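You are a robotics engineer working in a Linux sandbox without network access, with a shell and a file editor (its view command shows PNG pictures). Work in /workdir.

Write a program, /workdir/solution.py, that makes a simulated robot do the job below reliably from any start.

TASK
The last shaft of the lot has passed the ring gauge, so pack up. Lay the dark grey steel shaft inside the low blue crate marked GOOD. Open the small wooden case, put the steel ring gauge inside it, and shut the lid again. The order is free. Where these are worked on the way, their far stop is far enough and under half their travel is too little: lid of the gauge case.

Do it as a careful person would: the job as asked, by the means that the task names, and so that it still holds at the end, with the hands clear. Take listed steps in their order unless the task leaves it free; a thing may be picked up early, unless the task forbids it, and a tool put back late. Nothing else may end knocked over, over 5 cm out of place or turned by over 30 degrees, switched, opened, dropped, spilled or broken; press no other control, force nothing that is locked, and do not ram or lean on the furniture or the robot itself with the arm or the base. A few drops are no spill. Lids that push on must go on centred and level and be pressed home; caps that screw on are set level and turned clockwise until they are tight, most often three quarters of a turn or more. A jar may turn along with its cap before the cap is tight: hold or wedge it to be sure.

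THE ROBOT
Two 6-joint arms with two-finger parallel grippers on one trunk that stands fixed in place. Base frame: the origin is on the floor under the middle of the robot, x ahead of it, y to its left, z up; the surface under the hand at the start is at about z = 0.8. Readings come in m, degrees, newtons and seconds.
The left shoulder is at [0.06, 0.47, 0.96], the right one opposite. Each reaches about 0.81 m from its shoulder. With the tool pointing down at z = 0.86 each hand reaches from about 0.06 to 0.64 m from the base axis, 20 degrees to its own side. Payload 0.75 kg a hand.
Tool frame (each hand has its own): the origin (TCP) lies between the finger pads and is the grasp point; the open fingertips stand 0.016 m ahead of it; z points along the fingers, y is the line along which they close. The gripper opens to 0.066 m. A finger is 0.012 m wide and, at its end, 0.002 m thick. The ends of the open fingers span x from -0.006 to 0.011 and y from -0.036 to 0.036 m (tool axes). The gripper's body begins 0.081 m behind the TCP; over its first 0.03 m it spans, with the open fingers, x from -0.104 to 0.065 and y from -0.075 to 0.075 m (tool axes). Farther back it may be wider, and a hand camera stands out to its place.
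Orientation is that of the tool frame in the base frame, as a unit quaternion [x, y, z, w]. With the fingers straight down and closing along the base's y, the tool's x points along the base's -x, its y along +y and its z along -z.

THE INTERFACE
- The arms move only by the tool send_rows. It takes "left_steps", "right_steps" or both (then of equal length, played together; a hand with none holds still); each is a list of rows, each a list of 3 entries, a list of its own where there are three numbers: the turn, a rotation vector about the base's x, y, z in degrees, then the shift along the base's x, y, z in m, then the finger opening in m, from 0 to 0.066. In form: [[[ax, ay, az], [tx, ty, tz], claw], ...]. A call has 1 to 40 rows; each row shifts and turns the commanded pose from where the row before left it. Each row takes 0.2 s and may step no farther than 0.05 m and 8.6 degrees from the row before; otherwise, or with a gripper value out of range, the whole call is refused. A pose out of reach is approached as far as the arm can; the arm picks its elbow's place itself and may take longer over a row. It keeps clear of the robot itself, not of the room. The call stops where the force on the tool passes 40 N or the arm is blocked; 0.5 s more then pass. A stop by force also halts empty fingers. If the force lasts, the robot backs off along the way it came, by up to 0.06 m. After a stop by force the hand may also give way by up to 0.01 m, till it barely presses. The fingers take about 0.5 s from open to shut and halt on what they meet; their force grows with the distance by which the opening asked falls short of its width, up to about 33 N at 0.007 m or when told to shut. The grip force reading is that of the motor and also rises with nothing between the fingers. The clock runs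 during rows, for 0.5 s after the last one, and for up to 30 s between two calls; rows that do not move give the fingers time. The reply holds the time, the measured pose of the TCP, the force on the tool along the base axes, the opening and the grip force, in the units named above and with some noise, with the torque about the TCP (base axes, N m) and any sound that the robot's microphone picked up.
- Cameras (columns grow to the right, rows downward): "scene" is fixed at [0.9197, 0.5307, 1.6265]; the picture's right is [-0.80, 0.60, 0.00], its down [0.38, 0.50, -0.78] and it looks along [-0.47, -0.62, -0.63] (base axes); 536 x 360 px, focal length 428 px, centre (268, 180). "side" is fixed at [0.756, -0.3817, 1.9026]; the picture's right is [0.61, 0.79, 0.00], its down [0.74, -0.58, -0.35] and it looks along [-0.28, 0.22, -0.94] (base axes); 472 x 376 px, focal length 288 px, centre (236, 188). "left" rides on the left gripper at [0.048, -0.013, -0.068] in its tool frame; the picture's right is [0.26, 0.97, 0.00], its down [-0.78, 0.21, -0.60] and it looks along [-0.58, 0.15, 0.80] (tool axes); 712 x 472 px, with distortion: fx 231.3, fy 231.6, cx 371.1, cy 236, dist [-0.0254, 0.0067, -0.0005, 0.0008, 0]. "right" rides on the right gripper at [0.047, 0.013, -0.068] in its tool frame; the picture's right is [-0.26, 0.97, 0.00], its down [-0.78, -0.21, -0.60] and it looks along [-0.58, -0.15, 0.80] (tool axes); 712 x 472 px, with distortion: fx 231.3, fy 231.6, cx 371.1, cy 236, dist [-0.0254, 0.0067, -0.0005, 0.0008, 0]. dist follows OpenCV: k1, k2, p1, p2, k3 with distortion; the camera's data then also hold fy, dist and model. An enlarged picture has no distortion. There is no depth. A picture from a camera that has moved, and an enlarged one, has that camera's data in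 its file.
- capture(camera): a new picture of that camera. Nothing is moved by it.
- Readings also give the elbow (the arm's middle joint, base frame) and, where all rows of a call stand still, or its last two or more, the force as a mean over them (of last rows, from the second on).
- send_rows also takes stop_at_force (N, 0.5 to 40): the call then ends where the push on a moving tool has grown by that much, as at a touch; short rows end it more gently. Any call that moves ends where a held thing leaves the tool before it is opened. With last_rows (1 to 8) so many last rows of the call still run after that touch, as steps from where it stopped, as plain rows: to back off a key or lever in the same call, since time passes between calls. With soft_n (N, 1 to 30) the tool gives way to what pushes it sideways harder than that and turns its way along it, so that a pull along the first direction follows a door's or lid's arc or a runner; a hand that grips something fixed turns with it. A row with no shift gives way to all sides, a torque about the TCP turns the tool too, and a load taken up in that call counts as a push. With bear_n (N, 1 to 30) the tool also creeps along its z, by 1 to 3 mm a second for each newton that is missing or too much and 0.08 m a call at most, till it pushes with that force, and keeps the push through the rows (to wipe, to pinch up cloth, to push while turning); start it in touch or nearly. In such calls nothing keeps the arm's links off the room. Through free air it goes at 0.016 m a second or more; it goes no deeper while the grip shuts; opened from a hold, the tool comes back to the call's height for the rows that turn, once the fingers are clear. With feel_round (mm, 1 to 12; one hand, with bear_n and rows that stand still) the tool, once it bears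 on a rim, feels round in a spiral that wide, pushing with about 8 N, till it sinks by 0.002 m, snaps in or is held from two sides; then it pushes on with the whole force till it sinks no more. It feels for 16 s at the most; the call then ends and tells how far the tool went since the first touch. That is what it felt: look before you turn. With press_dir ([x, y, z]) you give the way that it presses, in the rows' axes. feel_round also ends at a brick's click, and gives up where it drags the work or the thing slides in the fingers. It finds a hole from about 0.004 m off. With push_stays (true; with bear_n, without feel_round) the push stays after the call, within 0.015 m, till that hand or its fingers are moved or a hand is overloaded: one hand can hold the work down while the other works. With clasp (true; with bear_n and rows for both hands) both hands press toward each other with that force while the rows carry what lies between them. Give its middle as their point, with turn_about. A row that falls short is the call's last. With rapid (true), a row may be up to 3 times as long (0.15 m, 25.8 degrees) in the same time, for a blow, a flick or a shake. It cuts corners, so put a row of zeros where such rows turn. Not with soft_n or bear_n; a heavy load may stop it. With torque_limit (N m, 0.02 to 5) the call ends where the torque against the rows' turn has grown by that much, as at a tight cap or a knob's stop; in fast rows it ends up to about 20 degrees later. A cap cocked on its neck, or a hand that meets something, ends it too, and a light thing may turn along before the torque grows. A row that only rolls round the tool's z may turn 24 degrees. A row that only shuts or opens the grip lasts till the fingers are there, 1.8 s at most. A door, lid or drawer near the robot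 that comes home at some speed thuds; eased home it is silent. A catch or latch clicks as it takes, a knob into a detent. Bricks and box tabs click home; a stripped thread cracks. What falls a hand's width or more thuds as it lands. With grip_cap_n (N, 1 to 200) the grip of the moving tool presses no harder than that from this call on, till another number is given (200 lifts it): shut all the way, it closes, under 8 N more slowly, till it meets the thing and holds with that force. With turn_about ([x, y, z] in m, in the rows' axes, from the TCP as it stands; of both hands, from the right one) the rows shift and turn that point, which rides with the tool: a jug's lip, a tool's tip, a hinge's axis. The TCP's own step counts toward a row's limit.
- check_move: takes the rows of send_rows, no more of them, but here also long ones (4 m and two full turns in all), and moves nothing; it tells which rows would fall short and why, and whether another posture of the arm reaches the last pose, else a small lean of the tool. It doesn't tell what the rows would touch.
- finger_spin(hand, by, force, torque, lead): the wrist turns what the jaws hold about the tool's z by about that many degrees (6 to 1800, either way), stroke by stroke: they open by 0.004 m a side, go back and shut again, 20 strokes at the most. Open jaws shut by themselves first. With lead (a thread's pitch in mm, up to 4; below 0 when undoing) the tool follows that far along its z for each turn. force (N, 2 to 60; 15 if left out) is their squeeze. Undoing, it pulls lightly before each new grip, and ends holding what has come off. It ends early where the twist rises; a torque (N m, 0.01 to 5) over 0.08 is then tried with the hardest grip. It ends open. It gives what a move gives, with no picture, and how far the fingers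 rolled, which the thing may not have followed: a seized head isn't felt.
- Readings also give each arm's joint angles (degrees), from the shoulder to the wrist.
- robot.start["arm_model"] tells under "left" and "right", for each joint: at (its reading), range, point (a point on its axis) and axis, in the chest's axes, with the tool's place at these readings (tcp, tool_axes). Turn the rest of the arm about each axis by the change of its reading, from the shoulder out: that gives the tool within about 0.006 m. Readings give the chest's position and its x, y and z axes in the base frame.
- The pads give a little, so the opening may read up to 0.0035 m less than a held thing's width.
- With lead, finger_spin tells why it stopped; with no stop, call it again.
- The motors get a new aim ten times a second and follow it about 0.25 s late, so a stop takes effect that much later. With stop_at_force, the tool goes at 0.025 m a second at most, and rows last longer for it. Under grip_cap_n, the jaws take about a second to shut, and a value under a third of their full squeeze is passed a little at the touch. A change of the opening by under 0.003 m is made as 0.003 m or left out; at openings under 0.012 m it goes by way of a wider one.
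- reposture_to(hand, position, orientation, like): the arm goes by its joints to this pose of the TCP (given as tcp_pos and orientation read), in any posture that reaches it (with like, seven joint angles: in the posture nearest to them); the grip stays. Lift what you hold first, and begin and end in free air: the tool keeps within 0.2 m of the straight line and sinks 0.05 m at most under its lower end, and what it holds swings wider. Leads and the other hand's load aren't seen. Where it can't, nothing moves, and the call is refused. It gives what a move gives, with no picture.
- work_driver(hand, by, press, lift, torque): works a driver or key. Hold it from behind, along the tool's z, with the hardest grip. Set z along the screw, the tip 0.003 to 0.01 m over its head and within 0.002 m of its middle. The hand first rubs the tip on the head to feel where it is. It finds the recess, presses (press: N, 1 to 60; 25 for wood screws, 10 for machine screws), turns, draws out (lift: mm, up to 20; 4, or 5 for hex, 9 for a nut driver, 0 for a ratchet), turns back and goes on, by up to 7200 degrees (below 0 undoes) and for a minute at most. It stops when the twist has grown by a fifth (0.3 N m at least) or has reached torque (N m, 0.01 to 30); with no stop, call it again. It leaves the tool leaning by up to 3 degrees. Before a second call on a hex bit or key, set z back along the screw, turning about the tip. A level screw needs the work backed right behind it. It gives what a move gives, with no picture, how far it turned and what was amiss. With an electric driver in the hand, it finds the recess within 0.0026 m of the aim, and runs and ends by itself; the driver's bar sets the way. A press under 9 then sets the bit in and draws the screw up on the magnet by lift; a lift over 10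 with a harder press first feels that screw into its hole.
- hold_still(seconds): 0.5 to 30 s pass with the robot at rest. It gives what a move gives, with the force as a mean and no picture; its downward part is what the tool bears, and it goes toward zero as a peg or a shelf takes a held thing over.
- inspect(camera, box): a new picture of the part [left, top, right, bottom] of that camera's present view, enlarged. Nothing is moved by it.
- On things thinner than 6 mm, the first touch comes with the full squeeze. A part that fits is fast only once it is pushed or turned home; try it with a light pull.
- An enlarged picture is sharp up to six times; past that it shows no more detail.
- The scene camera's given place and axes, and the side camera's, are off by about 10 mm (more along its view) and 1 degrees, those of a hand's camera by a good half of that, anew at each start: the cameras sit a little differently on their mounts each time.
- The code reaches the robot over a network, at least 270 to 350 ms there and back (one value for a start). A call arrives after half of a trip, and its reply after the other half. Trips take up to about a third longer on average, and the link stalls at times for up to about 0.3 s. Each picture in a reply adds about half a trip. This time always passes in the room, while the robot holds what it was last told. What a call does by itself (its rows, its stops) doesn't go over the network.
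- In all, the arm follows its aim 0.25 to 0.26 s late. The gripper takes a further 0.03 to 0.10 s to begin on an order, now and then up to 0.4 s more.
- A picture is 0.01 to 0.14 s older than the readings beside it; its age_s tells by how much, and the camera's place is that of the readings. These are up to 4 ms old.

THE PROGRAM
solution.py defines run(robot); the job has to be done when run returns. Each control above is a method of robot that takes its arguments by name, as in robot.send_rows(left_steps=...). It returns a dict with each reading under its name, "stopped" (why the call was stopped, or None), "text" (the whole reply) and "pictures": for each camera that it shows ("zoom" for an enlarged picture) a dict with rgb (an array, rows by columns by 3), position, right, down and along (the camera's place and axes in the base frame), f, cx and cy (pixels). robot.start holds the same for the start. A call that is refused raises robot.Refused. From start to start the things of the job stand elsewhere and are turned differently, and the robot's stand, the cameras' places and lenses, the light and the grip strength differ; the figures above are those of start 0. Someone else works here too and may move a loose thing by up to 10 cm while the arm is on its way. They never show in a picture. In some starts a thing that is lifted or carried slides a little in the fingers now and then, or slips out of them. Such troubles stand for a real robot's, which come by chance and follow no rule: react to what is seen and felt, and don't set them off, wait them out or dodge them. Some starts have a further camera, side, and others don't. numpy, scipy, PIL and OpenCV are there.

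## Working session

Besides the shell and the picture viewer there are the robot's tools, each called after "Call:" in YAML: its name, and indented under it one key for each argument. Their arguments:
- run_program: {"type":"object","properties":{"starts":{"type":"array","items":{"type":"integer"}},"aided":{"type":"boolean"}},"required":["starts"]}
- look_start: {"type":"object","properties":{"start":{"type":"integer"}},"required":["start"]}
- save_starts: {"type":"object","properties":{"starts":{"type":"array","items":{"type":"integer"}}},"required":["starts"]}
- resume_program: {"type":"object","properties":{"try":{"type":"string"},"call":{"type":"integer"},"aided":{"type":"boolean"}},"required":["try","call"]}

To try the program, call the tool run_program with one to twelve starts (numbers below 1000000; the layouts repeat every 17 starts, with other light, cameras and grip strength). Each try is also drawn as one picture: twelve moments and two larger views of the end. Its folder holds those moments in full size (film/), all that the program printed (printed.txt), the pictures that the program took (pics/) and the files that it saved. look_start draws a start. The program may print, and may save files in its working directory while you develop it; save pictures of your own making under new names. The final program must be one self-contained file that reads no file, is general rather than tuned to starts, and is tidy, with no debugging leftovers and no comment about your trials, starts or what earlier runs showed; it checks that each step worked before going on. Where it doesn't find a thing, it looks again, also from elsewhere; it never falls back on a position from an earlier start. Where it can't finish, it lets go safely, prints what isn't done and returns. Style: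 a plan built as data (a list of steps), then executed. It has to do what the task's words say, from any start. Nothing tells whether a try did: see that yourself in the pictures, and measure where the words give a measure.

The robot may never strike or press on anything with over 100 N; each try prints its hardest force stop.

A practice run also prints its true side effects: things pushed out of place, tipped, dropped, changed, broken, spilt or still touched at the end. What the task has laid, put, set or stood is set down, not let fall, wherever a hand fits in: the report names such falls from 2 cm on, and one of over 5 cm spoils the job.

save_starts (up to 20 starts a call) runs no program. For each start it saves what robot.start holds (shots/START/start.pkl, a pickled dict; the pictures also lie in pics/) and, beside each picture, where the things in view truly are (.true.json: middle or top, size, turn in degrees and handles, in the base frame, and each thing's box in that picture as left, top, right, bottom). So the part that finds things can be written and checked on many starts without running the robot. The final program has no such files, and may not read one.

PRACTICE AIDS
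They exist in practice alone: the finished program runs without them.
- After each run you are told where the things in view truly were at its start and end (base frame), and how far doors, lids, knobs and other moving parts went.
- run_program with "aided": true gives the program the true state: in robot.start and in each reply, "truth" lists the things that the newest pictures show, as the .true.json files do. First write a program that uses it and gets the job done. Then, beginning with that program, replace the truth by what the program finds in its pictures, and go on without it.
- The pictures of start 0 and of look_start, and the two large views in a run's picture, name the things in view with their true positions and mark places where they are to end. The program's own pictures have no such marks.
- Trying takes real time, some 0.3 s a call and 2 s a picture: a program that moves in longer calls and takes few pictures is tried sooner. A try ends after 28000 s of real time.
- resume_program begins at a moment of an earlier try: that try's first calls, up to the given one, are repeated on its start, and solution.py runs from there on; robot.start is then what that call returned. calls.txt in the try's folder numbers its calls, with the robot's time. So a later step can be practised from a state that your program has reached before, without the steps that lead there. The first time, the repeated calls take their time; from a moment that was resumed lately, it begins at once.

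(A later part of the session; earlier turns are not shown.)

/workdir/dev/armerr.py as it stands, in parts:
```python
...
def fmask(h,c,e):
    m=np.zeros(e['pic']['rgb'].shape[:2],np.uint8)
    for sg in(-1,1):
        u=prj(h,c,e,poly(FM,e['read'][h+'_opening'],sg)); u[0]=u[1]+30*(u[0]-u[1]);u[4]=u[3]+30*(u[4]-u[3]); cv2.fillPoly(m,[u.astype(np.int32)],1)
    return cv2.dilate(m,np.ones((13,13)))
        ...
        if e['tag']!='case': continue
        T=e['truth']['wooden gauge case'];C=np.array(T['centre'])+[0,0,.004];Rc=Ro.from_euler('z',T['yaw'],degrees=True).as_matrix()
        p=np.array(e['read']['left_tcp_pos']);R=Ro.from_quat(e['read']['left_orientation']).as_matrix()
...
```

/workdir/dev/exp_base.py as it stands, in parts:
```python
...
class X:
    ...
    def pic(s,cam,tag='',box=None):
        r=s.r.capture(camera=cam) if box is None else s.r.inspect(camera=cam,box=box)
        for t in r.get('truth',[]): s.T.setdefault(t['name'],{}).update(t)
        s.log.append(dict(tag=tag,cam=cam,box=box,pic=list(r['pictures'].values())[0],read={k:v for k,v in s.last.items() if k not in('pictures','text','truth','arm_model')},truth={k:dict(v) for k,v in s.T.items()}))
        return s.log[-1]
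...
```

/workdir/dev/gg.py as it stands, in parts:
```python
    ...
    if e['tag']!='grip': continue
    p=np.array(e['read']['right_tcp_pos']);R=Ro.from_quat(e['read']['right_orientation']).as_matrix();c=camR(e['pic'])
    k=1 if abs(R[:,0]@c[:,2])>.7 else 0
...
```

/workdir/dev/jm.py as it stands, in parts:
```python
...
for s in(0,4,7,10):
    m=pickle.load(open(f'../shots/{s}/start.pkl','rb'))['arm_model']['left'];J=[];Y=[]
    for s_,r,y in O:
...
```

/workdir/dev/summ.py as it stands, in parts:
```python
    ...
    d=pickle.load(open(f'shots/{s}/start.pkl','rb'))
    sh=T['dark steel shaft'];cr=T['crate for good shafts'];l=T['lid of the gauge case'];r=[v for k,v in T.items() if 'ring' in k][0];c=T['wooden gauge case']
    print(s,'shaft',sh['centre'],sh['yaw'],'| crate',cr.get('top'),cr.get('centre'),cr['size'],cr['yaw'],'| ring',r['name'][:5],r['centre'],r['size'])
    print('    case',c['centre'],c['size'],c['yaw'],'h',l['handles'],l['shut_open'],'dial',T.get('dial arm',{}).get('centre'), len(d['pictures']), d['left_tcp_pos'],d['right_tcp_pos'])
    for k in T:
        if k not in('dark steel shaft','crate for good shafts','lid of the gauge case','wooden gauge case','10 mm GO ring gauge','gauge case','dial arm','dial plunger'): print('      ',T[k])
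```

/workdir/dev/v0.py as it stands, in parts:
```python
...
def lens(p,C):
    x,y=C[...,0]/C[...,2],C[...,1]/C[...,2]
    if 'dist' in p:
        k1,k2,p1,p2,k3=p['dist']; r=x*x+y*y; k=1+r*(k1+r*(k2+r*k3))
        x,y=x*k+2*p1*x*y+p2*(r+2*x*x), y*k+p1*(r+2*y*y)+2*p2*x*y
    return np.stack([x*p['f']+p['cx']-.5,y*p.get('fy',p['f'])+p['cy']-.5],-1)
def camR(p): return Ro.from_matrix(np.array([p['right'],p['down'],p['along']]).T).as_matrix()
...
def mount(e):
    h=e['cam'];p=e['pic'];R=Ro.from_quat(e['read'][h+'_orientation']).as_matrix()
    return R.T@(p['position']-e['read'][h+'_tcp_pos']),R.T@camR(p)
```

View /workdir/dev/a.png

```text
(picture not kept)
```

View /workdir/dev/b.png

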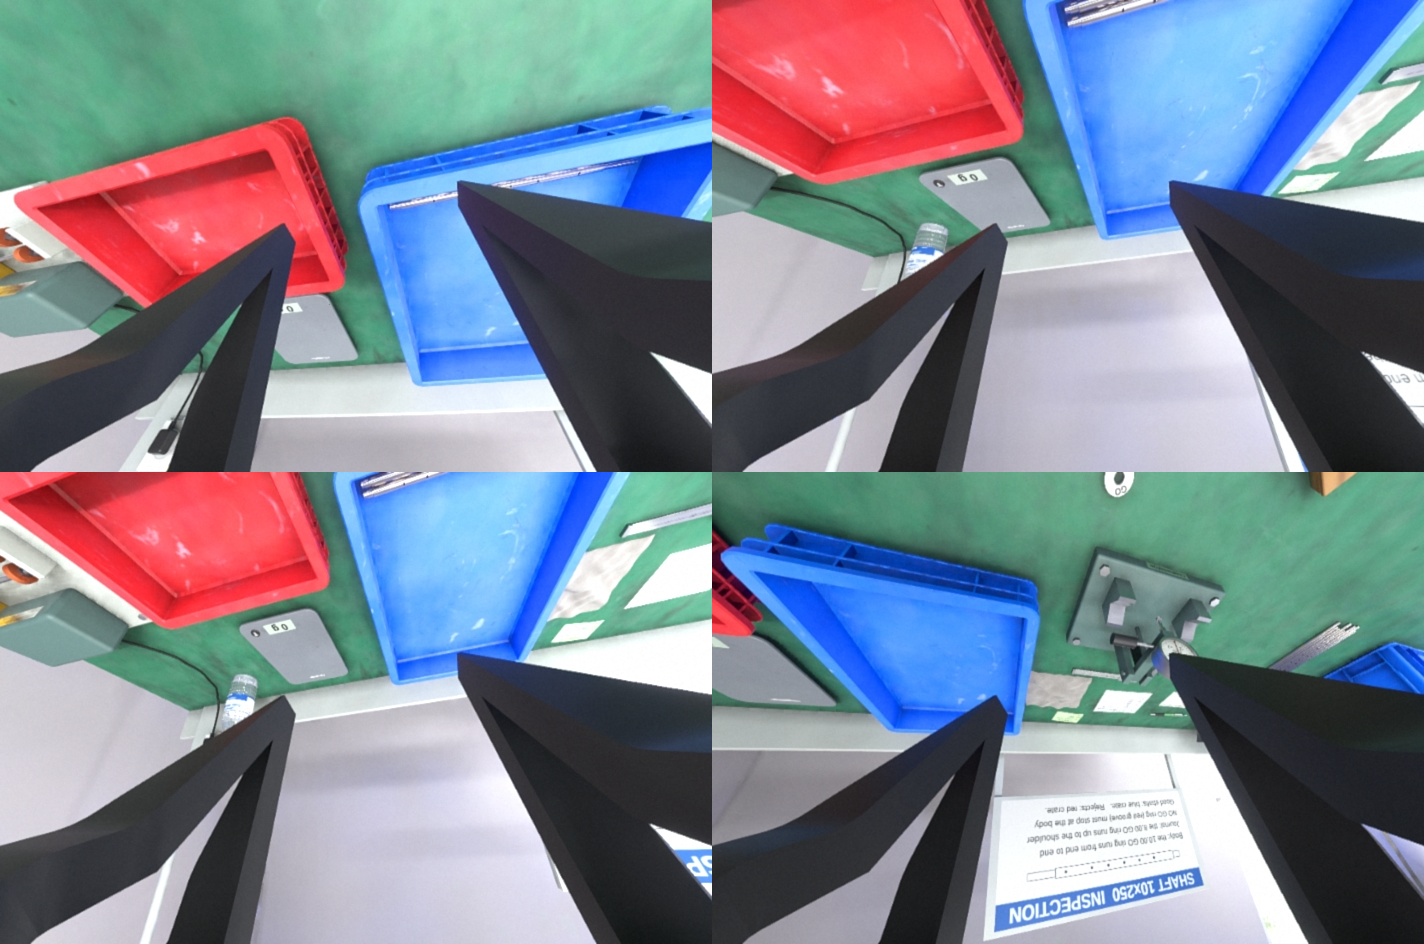

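```bash
cd /workdir; ls . dev runs; python3 - <<'E'
import pickle,cv2,numpy as np
L=pickle.load(open('runs/006_start13/log.pkl','rb'))
print([ (e['tag'],e['read']['right_joint angles']) for e in L[4:]])
E
```

```text
.:
dev
pics
runs
shots
solution.py
start0

dev:
a.png
armerr.pkl
armerr.py
b.png
exp_base.py
fing.py
gg.py
hyst.py
jm.py
m_scene0.png
m_scene1.png
m_side0.png
m_side1.png
mont.py
summ.py
v0.py

runs:
002_start0
004_start0
004_start10
004_start4
004_start7
005_start4
006_start13
[('crate', [16.3, 36.5, 0.0, 46.8, 1.3, 97.9, 16.6]), ('crate', [18.7, 23.9, 0.0, 60.8, 0.1, 96.8, 18.5]), ('crate', [17.6, 27.8, 0.0, 54.3, -7.5, 73.0, 17.9]), ('crate', [18.8, 29.1, 0.0, 33.2, -8.0, 93.6, 16.8]), ('dial', [47.2, 30.3, 0.0, 42.0, -4.2, 83.5, 17.0])]
```

```bash
cd /workdir; cat > dev/o1.py <<'E'
from v0 import *
ims=[]
for s,cam in((1,'side'),(5,'side'),(10,'scene'),(15,'scene')):
    p=pickle.load(open(f'shots/{s}/start.pkl','rb'))['pictures'][cam]
    X,Y=np.meshgrid(np.arange(.45,.75,.00075),np.arange(.17,-.13,-.00075));P=np.stack([X,Y,X*0+.815],-1)
    u=lens(p,(P-p['position'])@camR(p)).astype(np.float32);im=cv2.remap(p['rgb'],u[...,0],u[...,1],cv2.INTER_CUBIC)
    for t in np.arange(.45,.75,.05): k=int((t-.45)/.00075);im[::4,k]=(255,0,0);cv2.putText(im,'%.2f'%t,(k,12),0,.4,(255,255,0))
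    for t in np.arange(.15,-.13,-.05): k=int((.17-t)/.00075);im[k,::4]=(255,0,0);cv2.putText(im,'%.2f'%t,(0,k),0,.4,(255,255,0))
    ims.append(im[:400,:400])
cv2.imwrite('dev/a.png',np.hstack(ims)[...,::-1])
E
python3 dev/o1.py
```

```text
(no output)
```

View /workdir/dev/a.png

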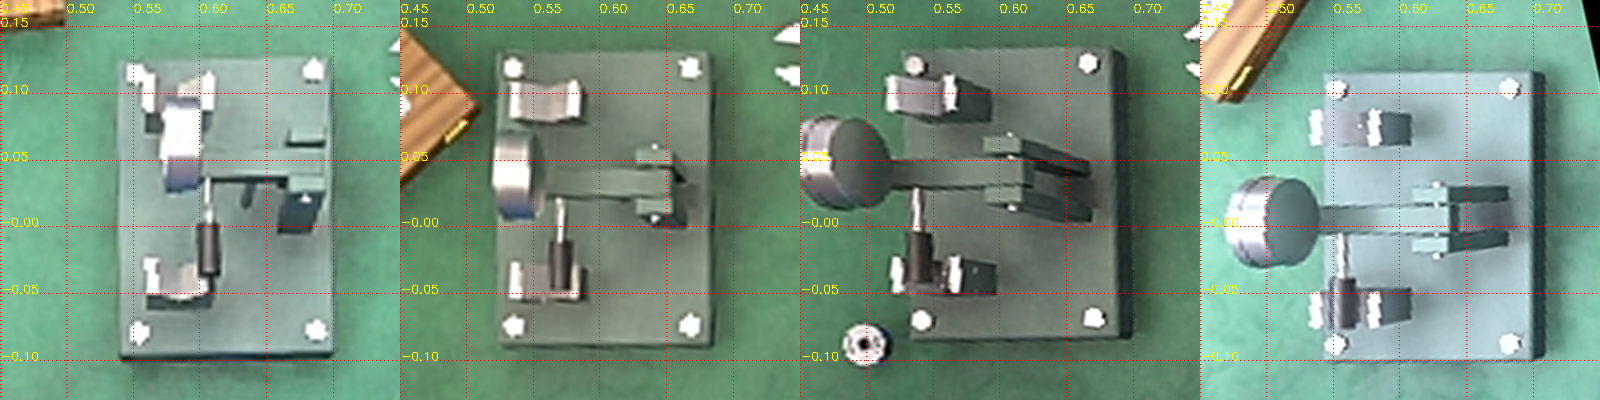

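```bash
mkdir -p /workdir/dev/p; cd /workdir/dev/p; cat > 1_geo.py <<'E'
"""Pack up the inspection bench: the shaft into the GOOD crate, the ring gauge into its case.

Things are found by their colour and measured by fitting their outlines in the hand cameras'
pictures. Each fit also refines an estimate of how far the arm truly is from its readings.
Poses are 4 x 4 matrices in the base frame; lengths are in metres, angles in radians.
"""
import itertools
from dataclasses import dataclass
from typing import Callable

import cv2
import numpy as np
from scipy.ndimage import gaussian_filter1d, map_coordinates
from scipy.spatial.transform import Rotation

DEG = np.pi / 180
UP = np.array([0.0, 0.0, 1.0])
BENCH = 0.80                                # height of the bench
WORK_AREA = ((0.12, -0.60), (0.68, 0.55))   # the part of the bench that the hands can reach


class Trouble(Exception):
    """A step did not go as planned."""


# ---------------------------------------------------------------- geometry

def frame(position=(0, 0, 0), turn=(0, 0, 0)):
    """A pose from a position and a rotation vector or matrix."""
    pose = np.eye(4)
    pose[:3, :3] = turn if np.ndim(turn) == 2 else cv2.Rodrigues(np.array(turn, float))[0]
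    pose[:3, 3] = position
    return pose


def placed(pose, points):
    """Points given in a frame, in the frame's parent."""
    return np.asarray(points) @ pose[:3, :3].T + pose[:3, 3]


def local(pose, points):
    """Points given in a frame's parent, in the frame."""
    return (np.asarray(points) - pose[:3, 3]) @ pose[:3, :3]


def shifted(pose, change):
    """The pose shifted by change[:3] and turned about its own origin by change[3:]."""
    return frame(pose[:3, 3] + change[:3], frame(turn=change[3:])[:3, :3] @ pose[:3, :3])


def raised(pose, height):
    return frame(pose[:3, 3] + height * UP, pose[:3, :3])


def difference(goal, pose):
    """The change that takes pose to goal."""
    turn = Rotation.from_matrix(goal[:3, :3] @ pose[:3, :3].T).as_rotvec()
    return np.r_[goal[:3, 3] - pose[:3, 3], turn]


def wrapped(angle, period=2 * np.pi):
    return (angle + period / 2) % period - period / 2


def grid(*axes):
    """All combinations of the given values, one to a row."""
    return np.stack(np.meshgrid(*axes, indexing="ij"), -1).reshape(-1, len(axes)).astype(float)


def box(low, high):
    return grid(*zip(low, high))


def circle(radius, count, height=0.0):
    angle = np.arange(count) * 2 * np.pi / count
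    return np.c_[radius * np.cos(angle), radius * np.sin(angle), np.full(count, height)]


def box_edges(low, high, spacing=0.012):
    """Points along the twelve edges of a box."""
    points = []
    for axis in range(3):
        values = list(zip(low, high))
        count = int(np.ceil((high[axis] - low[axis]) / spacing)) + 1
        values[axis] = np.linspace(low[axis], high[axis], count)
        points.append(grid(*values))
    return np.unique(np.vstack(points), axis=0)


def clearance(points, obstacles):
    """Least distance of each set of points from some boxes (pose, low, high); < 0 inside one."""
    least = np.full(points.shape[:-2], 1.0)
    for pose, low, high in obstacles:
        inner = local(pose, points)
        out = np.maximum(np.array(low) - inner, inner - np.array(high))
        distance = np.linalg.norm(np.maximum(out, 0), axis=-1) + np.minimum(out.max(-1), 0)
        least = np.minimum(least, distance.min(-1))
    return least


E
cat > 2_things.py <<'E'
# ---------------------------------------------------------------- the things on the bench
# A thing's state is (x, y, yaw, lid angle); its frame stands on the bench under its middle.

SHAFT_LENGTH, SHAFT_RADIUS = 0.25, 0.005
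RING_RADIUS, RING_HEIGHT = 0.016, 0.010
CRATE_OUTER, CRATE_INNER = (0.205, 0.150), (0.185, 0.130)   # half sizes
CRATE_FLOOR, CRATE_RIM = 0.014, 0.075
CASE_INNER, CASE_FLOOR = (0.037, 0.062), 0.006
CASE_BODY = ((-0.045, -0.07, 0.0), (0.045, 0.07, 0.02))     # x points from the hinge to the tab
CASE_LID = ((-0.045, -0.07, 0.02), (0.045, 0.07, 0.028))
CASE_TAB = ((0.045, -0.015, 0.0215), (0.063, 0.015, 0.0245))
HINGE = np.array([-0.045, 0.0, 0.02])
LID_STOP = 105 * DEG
STAND_PLATE = ((-0.08, -0.11, 0.0), (0.08, 0.11, 0.022))
STAND_BLOCKS = ((-0.06, -0.09, 0.0), (0.065, 0.09, 0.11))
STAND_DIAL = ((-0.05, -0.035, 0.0), (0.065, 0.035, 0.175))


@dataclass(frozen=True, eq=False)
class Thing:
    name: str
    colour: str         # the kind of colour that marks it
    yaws: np.ndarray    # the turns at which it is sought
    cell: float         # the spacing at which it is sought
    inside: np.ndarray  # points that show its colour
    around: list        # groups of points next to it that do not
    parts: Callable     # lid angle -> the corners of its convex parts
    solids: Callable    # lid angle -> boxes (pose, low, high) to keep clear of
    slack: float        # how far its true outline may be from these parts
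    period: float = np.pi


def stance(state, level=BENCH):
    return frame((state[0], state[1], level), (0, 0, state[2]))


def swing(angle):
    """How the lid's frame lies in the case's when it is open by this angle."""
    return frame(HINGE, (0, -angle, 0)) @ frame(-HINGE)


def sides(half_x, half_y, height):
    """Four rows of points along the sides of a rectangle."""
    xs, ys = np.linspace(-0.85, 0.85, 6) * half_x, np.linspace(-0.85, 0.85, 6) * half_y
    return ([grid([side * half_x], ys, [height]) for side in (-1, 1)]
            + [grid(xs, [side * half_y], [height]) for side in (-1, 1)])


def fixed_boxes(*boxes):
    return lambda _: [(np.eye(4), low, high) for low, high in boxes]


def shaft_parts(_):
    ends = [circle(0.0048, 12, side * SHAFT_LENGTH / 2) for side in (-1, 1)]
    return [np.vstack(ends)[:, [2, 0, 1]] + SHAFT_RADIUS * UP]


def ring_parts(_):
    return [np.vstack([circle(RING_RADIUS, 32, height) for height in (0.0005, 0.0095)])]


def crate_parts(_, radius=0.018):
    (x, y), corner = np.array(CRATE_OUTER) - radius, circle(radius, 12)
    centres = grid((-x, x), (-y, y), (0.002, CRATE_RIM))
    return [(centres[:, None] + corner).reshape(-1, 3)]


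def crate_solids(_):
    (x, y), (inner_x, inner_y) = CRATE_OUTER, CRATE_INNER
    return fixed_boxes(((-x, -y, 0), (-inner_x, y, CRATE_RIM)), ((inner_x, -y, 0), (x, y, CRATE_RIM)),
                       ((-x, -y, 0), (x, -inner_y, CRATE_RIM)), ((-x, inner_y, 0), (x, y, CRATE_RIM)))(0)


def case_parts(angle):
    return [box(*CASE_BODY), placed(swing(angle), box(*CASE_LID)), placed(swing(angle), box(*CASE_TAB))]


def case_solids(angle):
    return [(np.eye(4), *CASE_BODY), (swing(angle), *CASE_LID), (swing(angle), *CASE_TAB)]


ALONG_SHAFT = np.linspace(-0.12, 0.12, 17)
SHAFT = Thing(
    "shaft", "steel", np.arange(0, 180, 1.5) * DEG, 0.002,
    inside=grid(ALONG_SHAFT, [0], [0.005]),
    around=[grid(ALONG_SHAFT, [side * 0.014], [0.005]) for side in (-1, 1)],
    parts=shaft_parts, solids=fixed_boxes(((-0.125, -0.005, 0), (0.125, 0.005, 0.01))), slack=0.0008)
RING = Thing(
    "ring gauge", "steel", np.zeros(1), 0.0015,
    inside=np.vstack([circle(0.009, 8, 0.01), circle(0.013, 12, 0.005)]),
    around=[np.roll(circle(0.025, 24, 0.005), 3 * k, 0)[:12] for k in range(8)],
    parts=ring_parts, solids=fixed_boxes(((-0.015, -0.015, 0), (0.015, 0.015, 0.01))), slack=0.0005)
CRATE = Thing(
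    "crate", "blue", np.arange(-45, 46, 3) * DEG, 0.005,
    inside=np.vstack(sides(0.195, 0.14, CRATE_RIM) + sides(0.195, 0.14, 0.005)),
    around=sides(0.245, 0.19, 0.04),
    parts=crate_parts, solids=crate_solids, slack=0.002)
CASE = Thing(
    "case", "wood", np.arange(0, 180, 4) * DEG, 0.003,
    inside=np.vstack(sides(0.04, 0.065, 0.028) + sides(0.04, 0.065, 0.002)),
    around=sides(0.066, 0.088, 0.014),
    parts=case_parts, solids=case_solids, slack=0.0004, period=2 * np.pi)
STAND = Thing(
    "dial stand", "grey", np.arange(-10, 11, 5) * DEG, 0.004,
    inside=np.vstack(sides(0.072, 0.102, 0.02)),
    around=[np.vstack(sides(0.097, 0.127, 0.01))],
    parts=lambda _: [box(*STAND_PLATE)], solids=fixed_boxes(STAND_PLATE, STAND_BLOCKS, STAND_DIAL),
    slack=0.003)


E
cat > 3_view.py <<'E'
# ---------------------------------------------------------------- pictures
# A hand's frame is the tool frame moved to the middle of the fingertips.

TIPS = frame((0.003, 0.0, 0.016))


def finger_outline(opening, side, length=0.02):
    """The corners of a fingertip's outline as its hand's camera sees it, in the hand's frame."""
    half, end = opening / 2, -0.003
    corners = np.array([[0.005 + 0.198 * length, half + 0.002 + 0.436 * length, end - length],
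                        [0.005, half + 0.002, end], [0.005, half, end], [-0.005, half, end],
                        [-0.005 - 0.358 * length, half + 0.098 * length, end - length]])
    return corners * (1, side, 1)


def sample(image, pixels, outside=0.0):
    return map_coordinates(image, [pixels[..., 1], pixels[..., 0]], order=1, cval=outside)


def ramp(value, zero, one):
    return np.clip((value - zero) / (one - zero), 0, 1)


def camera_pose(picture):
    axes = np.array([picture["right"], picture["down"], picture["along"]]).T
    return frame(picture["position"], Rotation.from_matrix(axes).as_matrix())


class View:
    """A picture and the pose of its camera."""

    def __init__(self, picture, camera):
        self.lens, self.camera = picture, camera
        self.rgb = cv2.GaussianBlur(picture["rgb"].astype(np.float32), (0, 0), 0.6)
        self.clear = np.ones(self.rgb.shape[:2], np.float32)

    def pixels(self, points, camera=None):
        x, y, z = np.moveaxis(local(self.camera if camera is None else camera, points), -1, 0)
        x, y = (np.where(z > 1e-3, np.clip(v / np.maximum(z, 1e-3), -3, 3), 3) for v in (x, y))
        k1, k2, p1, p2, k3 = self.lens.get("dist", np.zeros(5))
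        r = x * x + y * y
        scale = 1 + r * (k1 + r * (k2 + r * k3))
        u = x * scale + 2 * p1 * x * y + p2 * (r + 2 * x * x)
        v = y * scale + p1 * (r + 2 * y * y) + 2 * p2 * x * y
        return np.stack([u * self.lens["f"] + self.lens["cx"] - 0.5,
                         v * self.lens.get("fy", self.lens["f"]) + self.lens["cy"] - 0.5], -1)

    def hide_fingers(self, hand, opening):
        for side in (-1, 1):
            outline = self.pixels(placed(hand, finger_outline(opening, side)))
            outline[0] += 30 * (outline[0] - outline[1])
            outline[4] += 30 * (outline[4] - outline[3])
            cv2.fillPoly(self.clear, [outline.round().astype(np.int32)], 0)
        self.clear = cv2.erode(self.clear, np.ones((9, 9), np.uint8))

    def evidence(self, colour):
        """For each pixel, from 0 to 1, how well it has this kind of colour."""
        red, green, blue = np.moveaxis(self.rgb, -1, 0)
        greenness = (green - red) / (np.maximum(green, red) + 10)
        on_bench = (greenness > 0.15) & (green > blue + 3)
        bench = np.median(greenness[on_bench]) if on_bench.mean() > 0.02 else 0.4
        is_blue = ramp((blue - np.maximum(green, 1.4 * red)) / (blue + 10), 0.02, 0.12)
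        is_wood = (ramp(-greenness, 0.03, 0.12) * ramp((green - blue) / (green + 10), 0.02, 0.12)
                   * ramp(green / (red + 1), 0.3, 0.42))
        pale = ramp(greenness / bench, 0.8, 0.45) * ramp(greenness, -0.25, -0.12) * (1 - is_wood)
        return {"blue": is_blue, "wood": is_wood, "steel": pale, "grey": pale * (1 - is_blue)}[colour]

    def contrast(self, colour):
        """A picture that is darker on a thing of this colour than around it."""
        red, green, blue = np.moveaxis(self.rgb, -1, 0)
        return green - blue if colour == "blue" else green - red

    def from_above(self, image, xs, ys, height, unknown):
        """The image as it falls on a grid of places at one height."""
        pixels = self.pixels(grid(xs, ys, [height]))
        seen = sample(self.clear, pixels)
        values = seen * sample(image, pixels) + (1 - seen) * unknown
        return values.reshape(len(xs), len(ys)).astype(np.float32)


def search(view, thing, area, level=BENCH):
    """The state in which the thing best matches the picture within an area, and how well."""
    cell, evidence = thing.cell, view.evidence(thing.colour)
    pad = int(np.linalg.norm(np.vstack([thing.inside, *thing.around])[:, :2], axis=1).max() / cell) + 2
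    counts = [int((high - low) / cell) + 1 for low, high in zip(*area)]
    xs, ys = (low + cell * np.arange(-pad, count + pad) for low, count in zip(area[0], counts))
    layers = {}

    def mean_at(points, yaw):
        total = np.zeros(counts, np.float32)
        for x, y, height in placed(frame(turn=(0, 0, yaw)), points):
            height = round(height, 3)
            if height not in layers:
                layers[height] = view.from_above(evidence, xs, ys, level + height, 0.35)
            i, j = pad + round(x / cell), pad + round(y / cell)
            total += layers[height][i:i + counts[0], j:j + counts[1]]
        return total / len(points)

    best = (-1.0, None)
    for yaw in thing.yaws:
        around = [mean_at(group, yaw) for group in thing.around]
        scores = mean_at(thing.inside, yaw) - (np.max(around, 0) + np.mean(around, 0)) / 2
        scores = cv2.GaussianBlur(scores, (0, 0), 0.6)
        i, j = np.unravel_index(np.argmax(scores), counts)
        if scores[i, j] > best[0]:
            best = (float(scores[i, j]), np.array([xs[pad + i], ys[pad + j], yaw, 0.0]))
    return best


def silhouette(parts, eye):
    """Points on the outline of convex parts seen from above: for each point, a point a little
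    farther along and one inside its part, all as weights of the parts' corners."""
    flat = [((part - eye)[:, :2] / np.maximum(eye[2] - part[:, 2:], 1e-3)).astype(np.float32) for part in parts]
    hulls = [cv2.convexHull(part, returnPoints=False)[:, 0] for part in flat]
    firsts = np.cumsum([0] + [len(part) for part in parts])
    corner = np.eye(firsts[-1])
    rows = []
    for k, (hull, first) in enumerate(zip(hulls, firsts)):
        others = [flat[other][hulls[other]] for other in range(len(parts)) if other != k]
        middle = corner[first:firsts[k + 1]].mean(0)
        for a, b in zip(hull, np.roll(hull, 1)):
            count = int(np.linalg.norm(flat[k][a] - flat[k][b]) / 0.02) + 1
            for share in (np.arange(min(count, 60)) + 0.5) / min(count, 60):
                spot = tuple(map(float, flat[k][a] + share * (flat[k][b] - flat[k][a])))
                if all(cv2.pointPolygonTest(other, spot, True) < -0.004 for other in others):
                    along = corner[first + b] - corner[first + a]
                    point = corner[first + a] + share * along
                    rows.append((point, point + 0.02 * along, point + 0.02 * (middle - point)))
    return np.swapaxes(rows, 0, 1)


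def find_edges(view, contrast, pixels, width):
    """The strongest rise of contrast across an outline, near each of its points.

    Returns the edges' places, the outward normals, which points are in view and which of
    those have an edge."""
    spots, ahead, inner = pixels
    normals = (ahead - spots)[:, ::-1] * (1, -1)
    normals *= (np.sign(((spots - inner) * normals).sum(1)) / (np.linalg.norm(normals, axis=1) + 1e-9))[:, None]
    steps = np.arange(-width - 2, width + 2.1, 0.5)
    line = spots[:, None] + steps[:, None] * normals[:, None]
    clear = sample(view.clear, line) > 0.99
    rise = 2 * gaussian_filter1d(sample(contrast, line), 2.0, axis=1, order=1, mode="nearest")
    rise *= cv2.erode(clear.astype(np.uint8), np.ones((1, 7), np.uint8))
    peak = 4 + np.argmax((rise * np.exp(-0.5 * (steps / width) ** 2))[:, 4:-4], axis=1)
    before, top, after = (rise[np.arange(len(peak)), peak + k] for k in (-1, 0, 1))
    offset = steps[peak] + np.clip(0.25 * (before - after) / np.minimum(before - 2 * top + after, -1e-6), -0.5, 0.5)
    in_view = clear[:, np.abs(steps) <= 2].all(1)
    return spots + offset[:, None] * normals, normals, in_view, in_view & (top > 2.5)


def robust_fit(misses, start, prior, sigma):
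    """Least squares with a Gaussian prior (mean, covariance), discounting large misses.

    Returns the values, their covariance and the remaining cost."""
    values, (mean, firmness) = start, (prior[0], np.linalg.inv(prior[1]))
    for _ in range(4):
        miss = misses(values)
        slopes = np.column_stack([(misses(values + 1e-5 * unit) - miss) / 1e-5 for unit in np.eye(len(values))])
        share = min(1.0, 25 / len(miss))    # neighbouring edge points err alike
        weights = share / sigma ** 2 / (1 + (miss / (2 * sigma)) ** 2) ** 2
        curvature = slopes.T @ (weights[:, None] * slopes) + firmness
        values = values - np.linalg.solve(curvature, slopes.T @ (weights * miss) + firmness @ (values - mean))
    squares = (misses(values) / sigma) ** 2
    cost = share * (squares / (1 + squares / 4)).sum() + (values - mean) @ firmness @ (values - mean)
    return values, np.linalg.inv(curvature), cost


def fit_outline(view, contrast, outline, project, prior, sigma, widths):
    """Pull a modelled outline onto the picture's edges, searching less widely each round.

    outline(values) gives weights as silhouette does, project(values, weights) their pixels;
    the last value is how much wider than modelled the thing appears. Returns the values, the
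    misses as a function of them, and the share of the visible outline that lies on edges."""
    values = prior[0]
    for width in widths:
        weights = outline(values)
        edges, normals, in_view, found = find_edges(view, contrast, project(values, weights), width)
        if found.sum() < 12:
            return values, None, 0.0

        def misses(trial, points=weights[0][found], edges=edges[found], normals=normals[found]):
            return ((project(trial, points) - edges) * normals).sum(1) + trial[-1]

        values = robust_fit(misses, values, prior, max(sigma, width / 4))[0]
    return values, misses, (np.abs(misses(values)) < 1 + sigma).sum() / in_view.sum()


def fit_mount(view, nominal, opening):
    """Where a hand's camera truly sits in the hand's frame, from the fingertips that it shows."""
    rows = []
    for side in (-1, 1):
        corners = finger_outline(opening, side)
        for a, b, count in ((0, 1, 14), (2, 3, 8), (3, 4, 14)):
            along = corners[b] - corners[a]
            for point in corners[a] + np.linspace(0.1, 0.9, count)[:, None] * along:
                rows.append((point, point + 0.02 * along, point + 0.02 * (corners.mean(0) - point)))
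    points, brightness = np.swapaxes(rows, 0, 1), view.rgb.max(2)
    normals = find_edges(view, brightness, view.pixels(points, nominal), 2)[1]
    shifts = grid(*[np.arange(-0.016, 0.0161, 0.001)] * 2, np.arange(-0.016, 0.0161, 0.002))
    spots = view.pixels(points[0] - shifts[:, None], nominal)
    rises = sample(brightness, spots + 3 * normals) - sample(brightness, spots - 3 * normals)
    shift = shifts[np.argmax(np.clip(rises, -40, 40).sum(1))]
    prior = (np.r_[shift, np.zeros(4)], np.diag(np.square([0.005] * 3 + [0.4 * DEG] * 3 + [0.2])))
    values, _, share = fit_outline(
        view, brightness, lambda _: points,
        lambda trial, spots: view.pixels(spots, shifted(nominal, trial[:6])), prior, 0.3, (5, 3, 2, 2))
    return shifted(nominal, values[:6]), share


E
cd /workdir; cat > dev/t_search.py <<'E'
import sys,pickle,json,glob,time
exec(''.join(open(f).read() for f in sorted(glob.glob('/workdir/dev/p/[123]_*.py'))))
np.set_printoptions(precision=1,suppress=True,linewidth=200)
def truth(s):
    T={}
    for f in glob.glob(f'/workdir/shots/{s}/pics/*.true.json'):
        for t in json.load(open(f))['things']: T.setdefault(t['name'],{}).update(t)
    da=T['dial arm']['centre']
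    return {SHAFT:T['dark steel shaft']['centre'][:2],RING:T['10 mm GO ring gauge']['centre'][:2],CASE:T['wooden gauge case']['centre'][:2],CRATE:T['crate for good shafts']['top'][:2],STAND:[da[0]+.022,da[1]+.004]}
AREA={CRATE:((0.5,-0.7),(1.0,0.3)),STAND:((0.5,-0.3),(0.8,0.4))}
if __name__=='__main__':
  for s in range(int(sys.argv[1]),int(sys.argv[2])):
    d=pickle.load(open(f'/workdir/shots/{s}/start.pkl','rb'));T=truth(s);o=f'{s:2d}'
    for cam in('scene','side'):
        v=View(d['pictures'][cam],camera_pose(d['pictures'][cam]));o+=' |'
        for th in(SHAFT,RING,CASE,CRATE,STAND):
            sc,st=search(v,th,AREA.get(th,WORK_AREA));e=np.linalg.norm(st[:2]-T[th])*1000
            o+=f' {th.name[:2]} {sc:.2f} {e:3.0f}'+('*' if e>55 else ' ')
    for h in('left','right'):
        p=d['pictures'][h];hand=frame(d[h+'_tcp_pos'],Rotation.from_quat(d[h+'_orientation']).as_matrix())@TIPS
        nom=np.linalg.inv(hand)@camera_pose(p);m,sh=fit_mount(View(p,camera_pose(p)),nom,d[h+'_opening']);o+=f' {(m-nom)[:3,3]*1000}{sh:.2f}'
    print(o.replace('  ',' '))
E
export OMP_NUM_THREADS=1 OPENBLAS_NUM_THREADS=1; time (python3 dev/t_search.py 0 17 > dev/o1.txt & python3 dev/t_search.py 17 34 > dev/o2.txt; wait); cat dev/o1.txt dev/o2.txt
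```

```text
 0 | sh 0.87 20 ri 0.99 19 ca 0.45 14 cr 0.90 27 di 0.79 19 | sh 0.80 13 ri 0.96 17 ca 0.92 20 cr 1.00 14 di 0.95 17 [-4.8 2.4 -0.1]0.97 [-5.1 -1.5 -0.8]0.99
 1 | sh 0.85 21 ri 0.99 19 ca 0.92 18 cr 0.52 23 di 0.84 20 | sh 0.75 18 ri 0.99  9 ca 0.93  9 cr 1.00 14 di 0.99 13 [-5.1 -2.6 1.6]1.00 [-5.7 6. -5.4]1.00
 2 | sh 0.94 14 ri 0.97 19 ca 0.88 19 cr 0.55 22 di 0.90 23 | sh 0.66 16 ri 0.98 14 ca 0.85 12 cr 1.00 18 di 0.96 17 [-8.4 6.9 11. ]1.00 [-0.2 5.6 -1.9]0.99
 3 | sh 0.97 20 ri 0.98 15 ca 0.74  9 cr 0.50 22 di 0.92 21 | sh 0.98 20 ri 0.97 16 ca 0.97 14 cr 1.00 20 di 0.98 18 [ 2.4 -1.1 -2.8]1.00 [ 3.8 -1.3 -1.2]0.99
 4 | sh 0.98 21 ri 0.90 27 ca 0.99 18 cr 0.48 85* di 0.41 21 | sh 0.74 12 ri 0.93 13 ca 0.94 13 cr 1.00 15 di 0.95 14 [-0.2 -5.7 -9. ]1.00 [-4.8 -3. -8.3]1.00
 5 | sh 0.93 19 ri 1.00 19 ca 0.88 21 cr 0.56 21 di 0.93 22 | sh 0.91  9 ri 0.72  9 ca 0.95  6 cr 1.00  5 di 0.90  4 [-7.7 4.9 0.2]1.00 [-5.4 -2.5 -2.6]0.99
 6 | sh 0.86 13 ri 0.99 21 ca 0.65 17 cr 0.89 34 di 0.98 22 | sh 0.72  2 ri 0.97  1 ca 0.92  4 cr 1.00  0 di 0.90  6 [-4.1 0.3 -1.8]1.00 [ 8. -4. -8.2]1.00
 7 | sh 0.97 31 ri 0.95 25 ca 0.38 77* cr 0.49 111* di 0.42 174* | sh 0.71 34 ri 0.99 10 ca 0.98 12 cr 1.00  7 di 0.94  4 [-2.6 0.7 -6. ]1.00 [-4.1 1.3 -0.7]0.99
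 8 | sh 0.95 31 ri 0.97 23 ca 0.73 17 cr 0.50 25 di 0.91 18 | sh 0.87 29 ri 1.00 16 ca 0.91 19 cr 1.00 18 di 0.98 19 [ 0.8 -0.8 -2.2]1.00 [-1.8 -6.5 -0.2]1.00
 9 | sh 0.97 34 ri 0.99 34 ca 0.95 32 cr 0.53 32 di 0.95 25 | sh 0.57 82* ri 0.95 25 ca 0.81 20 cr 0.99 27 di 0.96 21 [-4.  7.6 9. ]1.00 [-6.5 1.1 -0.9]0.99
10 | sh 0.98 15 ri 1.00  7 ca 0.87  2 cr 0.48 14 di 0.90  2 | sh 0.78 29 ri 0.99 29 ca 0.94 31 cr 1.00 21 di 0.91 27 [-0.3 4. -4. ]0.99 [-8. -2.3 -2.7]0.97
11 | sh 0.84 38 ri 0.93 21 ca 0.92 24 cr 0.51 25 di 0.68 20 | sh 0.76 14 ri 0.93 15 ca 0.94 16 cr 1.00 14 di 0.88 14 [ 2.3 4.6 -0.4]1.00 [-5.5 0.2 -6.1]0.99
12 | sh 0.98 14 ri 0.97 15 ca 0.81 16 cr 0.48 11 di 0.93 12 | sh 0.97  8 ri 0.83  4 ca 0.95  3 cr 0.82  5 di 0.94  7 [-0.4 2.4 1.6]1.00 [ 13.1  1. -17.1]1.00
13 | sh 0.92 11 ri 0.97 12 ca 0.74 13 cr 0.49  9 di 0.84 13 | sh 0.95 17 ri 1.00 13 ca 0.92 15 cr 0.63 11 di 0.98 13 [-3.6 -5.6 -0.9]1.00 [ 1.1 -0.2 5.7]1.00
14 | sh 0.77 44 ri 0.93 38 ca 0.88 40 cr 0.99 32 di 0.93 32 | sh 0.79 11 ri 1.00 11 ca 0.79  8 cr 0.71  4 di 0.92 12 [-1.1 1.2 -5.1]1.00 [-3.1 1.9 -8.4]1.00
15 | sh 0.92 20 ri 0.94 24 ca 0.78 23 cr 0.49 27 di 0.92 16 | sh 0.97 11 ri 0.99 11 ca 0.98 14 cr 1.00 11 di 0.99 11 [-2.7 0.3 -2.7]1.00 [-7.9 0.3 3.4]1.00
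16 | sh 0.84 28 ri 0.98 19 ca 0.77 16 cr 0.36  7 di 0.91 16 | sh 0.75  8 ri 0.95  4 ca 0.67  5 cr 0.88  7 di 0.96  6 [ 0.7 4. -5.2]1.00 [-3.5 -0.4 -9.7]1.00
17 | sh 0.94 21 ri 0.98 19 ca 0.89 25 cr 0.56 18 di 0.92 17 | sh 0.86  2 ri 0.98  3 ca 0.93  4 cr 1.00  5 di 0.93  3 [-5.4 -0.7 2.8]1.00 [ 3.6 -4.5 -10.4]0.97
18 | sh 0.94 21 ri 0.62 548* ca 0.87 19 cr 1.00 25 di 0.96 22 | sh 0.57  2 ri 1.00 10 ca 0.96 11 cr 0.99  4 di 0.98  4 [ 4.9 -4.4 -8.6]1.00 [ 3.3 1.3 -4.4]1.00
19 | sh 0.93 11 ri 0.97  9 ca 0.80 11 cr 0.49 10 di 0.63  8 | sh 0.69 17 ri 0.96 21 ca 0.85 20 cr 1.00 22 di 0.97 20 [-10.1 -0.3  5.1]1.00 [-3.7 -1.2 -6. ]1.00
20 | sh 0.97 13 ri 0.97 11 ca 0.92 10 cr 0.54 21 di 0.88 14 | sh 0.96 14 ri 0.98 16 ca 0.91 19 cr 1.00 14 di 0.95 18 [-2.8 0.1 -0.2]1.00 [-4.8 1.9 -8. ]1.00
21 | sh 0.97 19 ri 0.99 16 ca 0.87 17 cr 0.52 18 di 0.91 17 | sh 0.72  6 ri 0.98 21 ca 0.97 25 cr 1.00 20 di 0.99 22 [ 2.1 -6.8 -4.9]1.00 [ 0.5 -6.6 -5.5]1.00
22 | sh 0.87 11 ri 0.98 11 ca 0.95  6 cr 0.76 18 di 0.91 15 | sh 0.97  9 ri 1.00  6 ca 0.90 10 cr 1.00 15 di 0.95 11 [-3.9 3. -1.2]0.96 [ 0.6 -3.  0.8]0.97
23 | sh 0.81 32 ri 0.98 13 ca 0.75 14 cr 0.48 95* di 0.54 12 | sh 0.49 330* ri 0.99  4 ca 0.87  2 cr 1.00  5 di 0.97  6 [ 1.1 1.2 -6.2]1.00 [ 0.5 5.5 -3.9]0.99
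24 | sh 0.99 14 ri 0.99  9 ca 0.69 14 cr 0.51 25 di 0.91  7 | sh 0.90 14 ri 0.98 14 ca 0.76 14 cr 1.00 16 di 0.95 17 [ 1.2 1.6 -3.5]1.00 [-5.2 2.4 -0.7]0.97
25 | sh 0.95  8 ri 0.97  6 ca 0.87  3 cr 0.57 11 di 0.88  6 | sh 0.95  5 ri 0.99  6 ca 0.93  6 cr 0.88  5 di 0.85  6 [-5.1 2.3 3.5]1.00 [ 2.3 4. -3.6]1.00
26 | sh 0.99 19 ri 0.97 13 ca 0.76 14 cr 0.50 29 di 0.78  4 | sh 0.87  2 ri 0.72  1 ca 0.95  3 cr 0.88  0 di 0.91  4 [-6.2 2.1 -4.4]1.00 [ 2. -3.6 4.3]0.97
27 | sh 0.91 35 ri 0.65 392* ca 0.89 27 cr 0.87 32 di 0.88 27 | sh 0.79  7 ri 0.99  9 ca 0.83 12 cr 0.52  5 di 0.97 10 [-0.6 -2.9 -2.8]1.00 [ 5.1 4.3 -0.5]1.00
28 | sh 0.82 27 ri 0.98 18 ca 0.88 14 cr 0.51 75* di 0.88  4 | sh 0.87 11 ri 0.94  4 ca 0.85  4 cr 1.00  0 di 0.96  4 [ 1.7 -0.6 2.6]1.00 [0.3 2.2 0.8]0.99
29 | sh 0.91 38 ri 0.79 43 ca 0.87 46 cr 0.98 32 di 0.91 47 | sh 0.99 11 ri 0.99  9 ca 0.95 13 cr 1.00  7 di 0.94  4 [-6.3 -1.6 5.1]1.00 [-1.7 -1.5 1.7]0.99
30 | sh 0.95 39 ri 0.99 38 ca 0.96 29 cr 0.64 57* di 0.91 38 | sh 0.82 16 ri 0.99 18 ca 0.94 19 cr 0.53 17 di 0.88 19 [-2.9 -1.3 -3.1]0.99 [ 1.6 -3. -3.1]0.97
31 | sh 0.96  4 ri 0.99  5 ca 0.90  4 cr 0.65  9 di 0.89  7 | sh 0.81 287* ri 0.99  7 ca 0.81 10 cr 0.95  9 di 0.95 13 [ 3.6  4.1 -10.5]1.00 [ 4.4 4. -0.6]1.00
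32 | sh 0.79 16 ri 0.57 242* ca 0.16 26 cr 0.45  5 di 0.86 11 | sh 0.97  6 ri 0.96  7 ca 0.93  8 cr 1.00  0 di 0.95  7 [-8.1 1.  7.6]1.00 [-0.8 3. -2.7]1.00
33 | sh 0.87 37 ri 1.00 19 ca 0.94 24 cr 0.41 29 di 0.95 18 | sh 0.77 16 ri 0.98 11 ca 0.96 13 cr 0.99 20 di 0.99 16 [-5.2 3.3 2.6]1.00 [-4.8 5.4 -1.2]1.00
real	0m36.048s
user	1m7.417s
sys	0m3.198s
```

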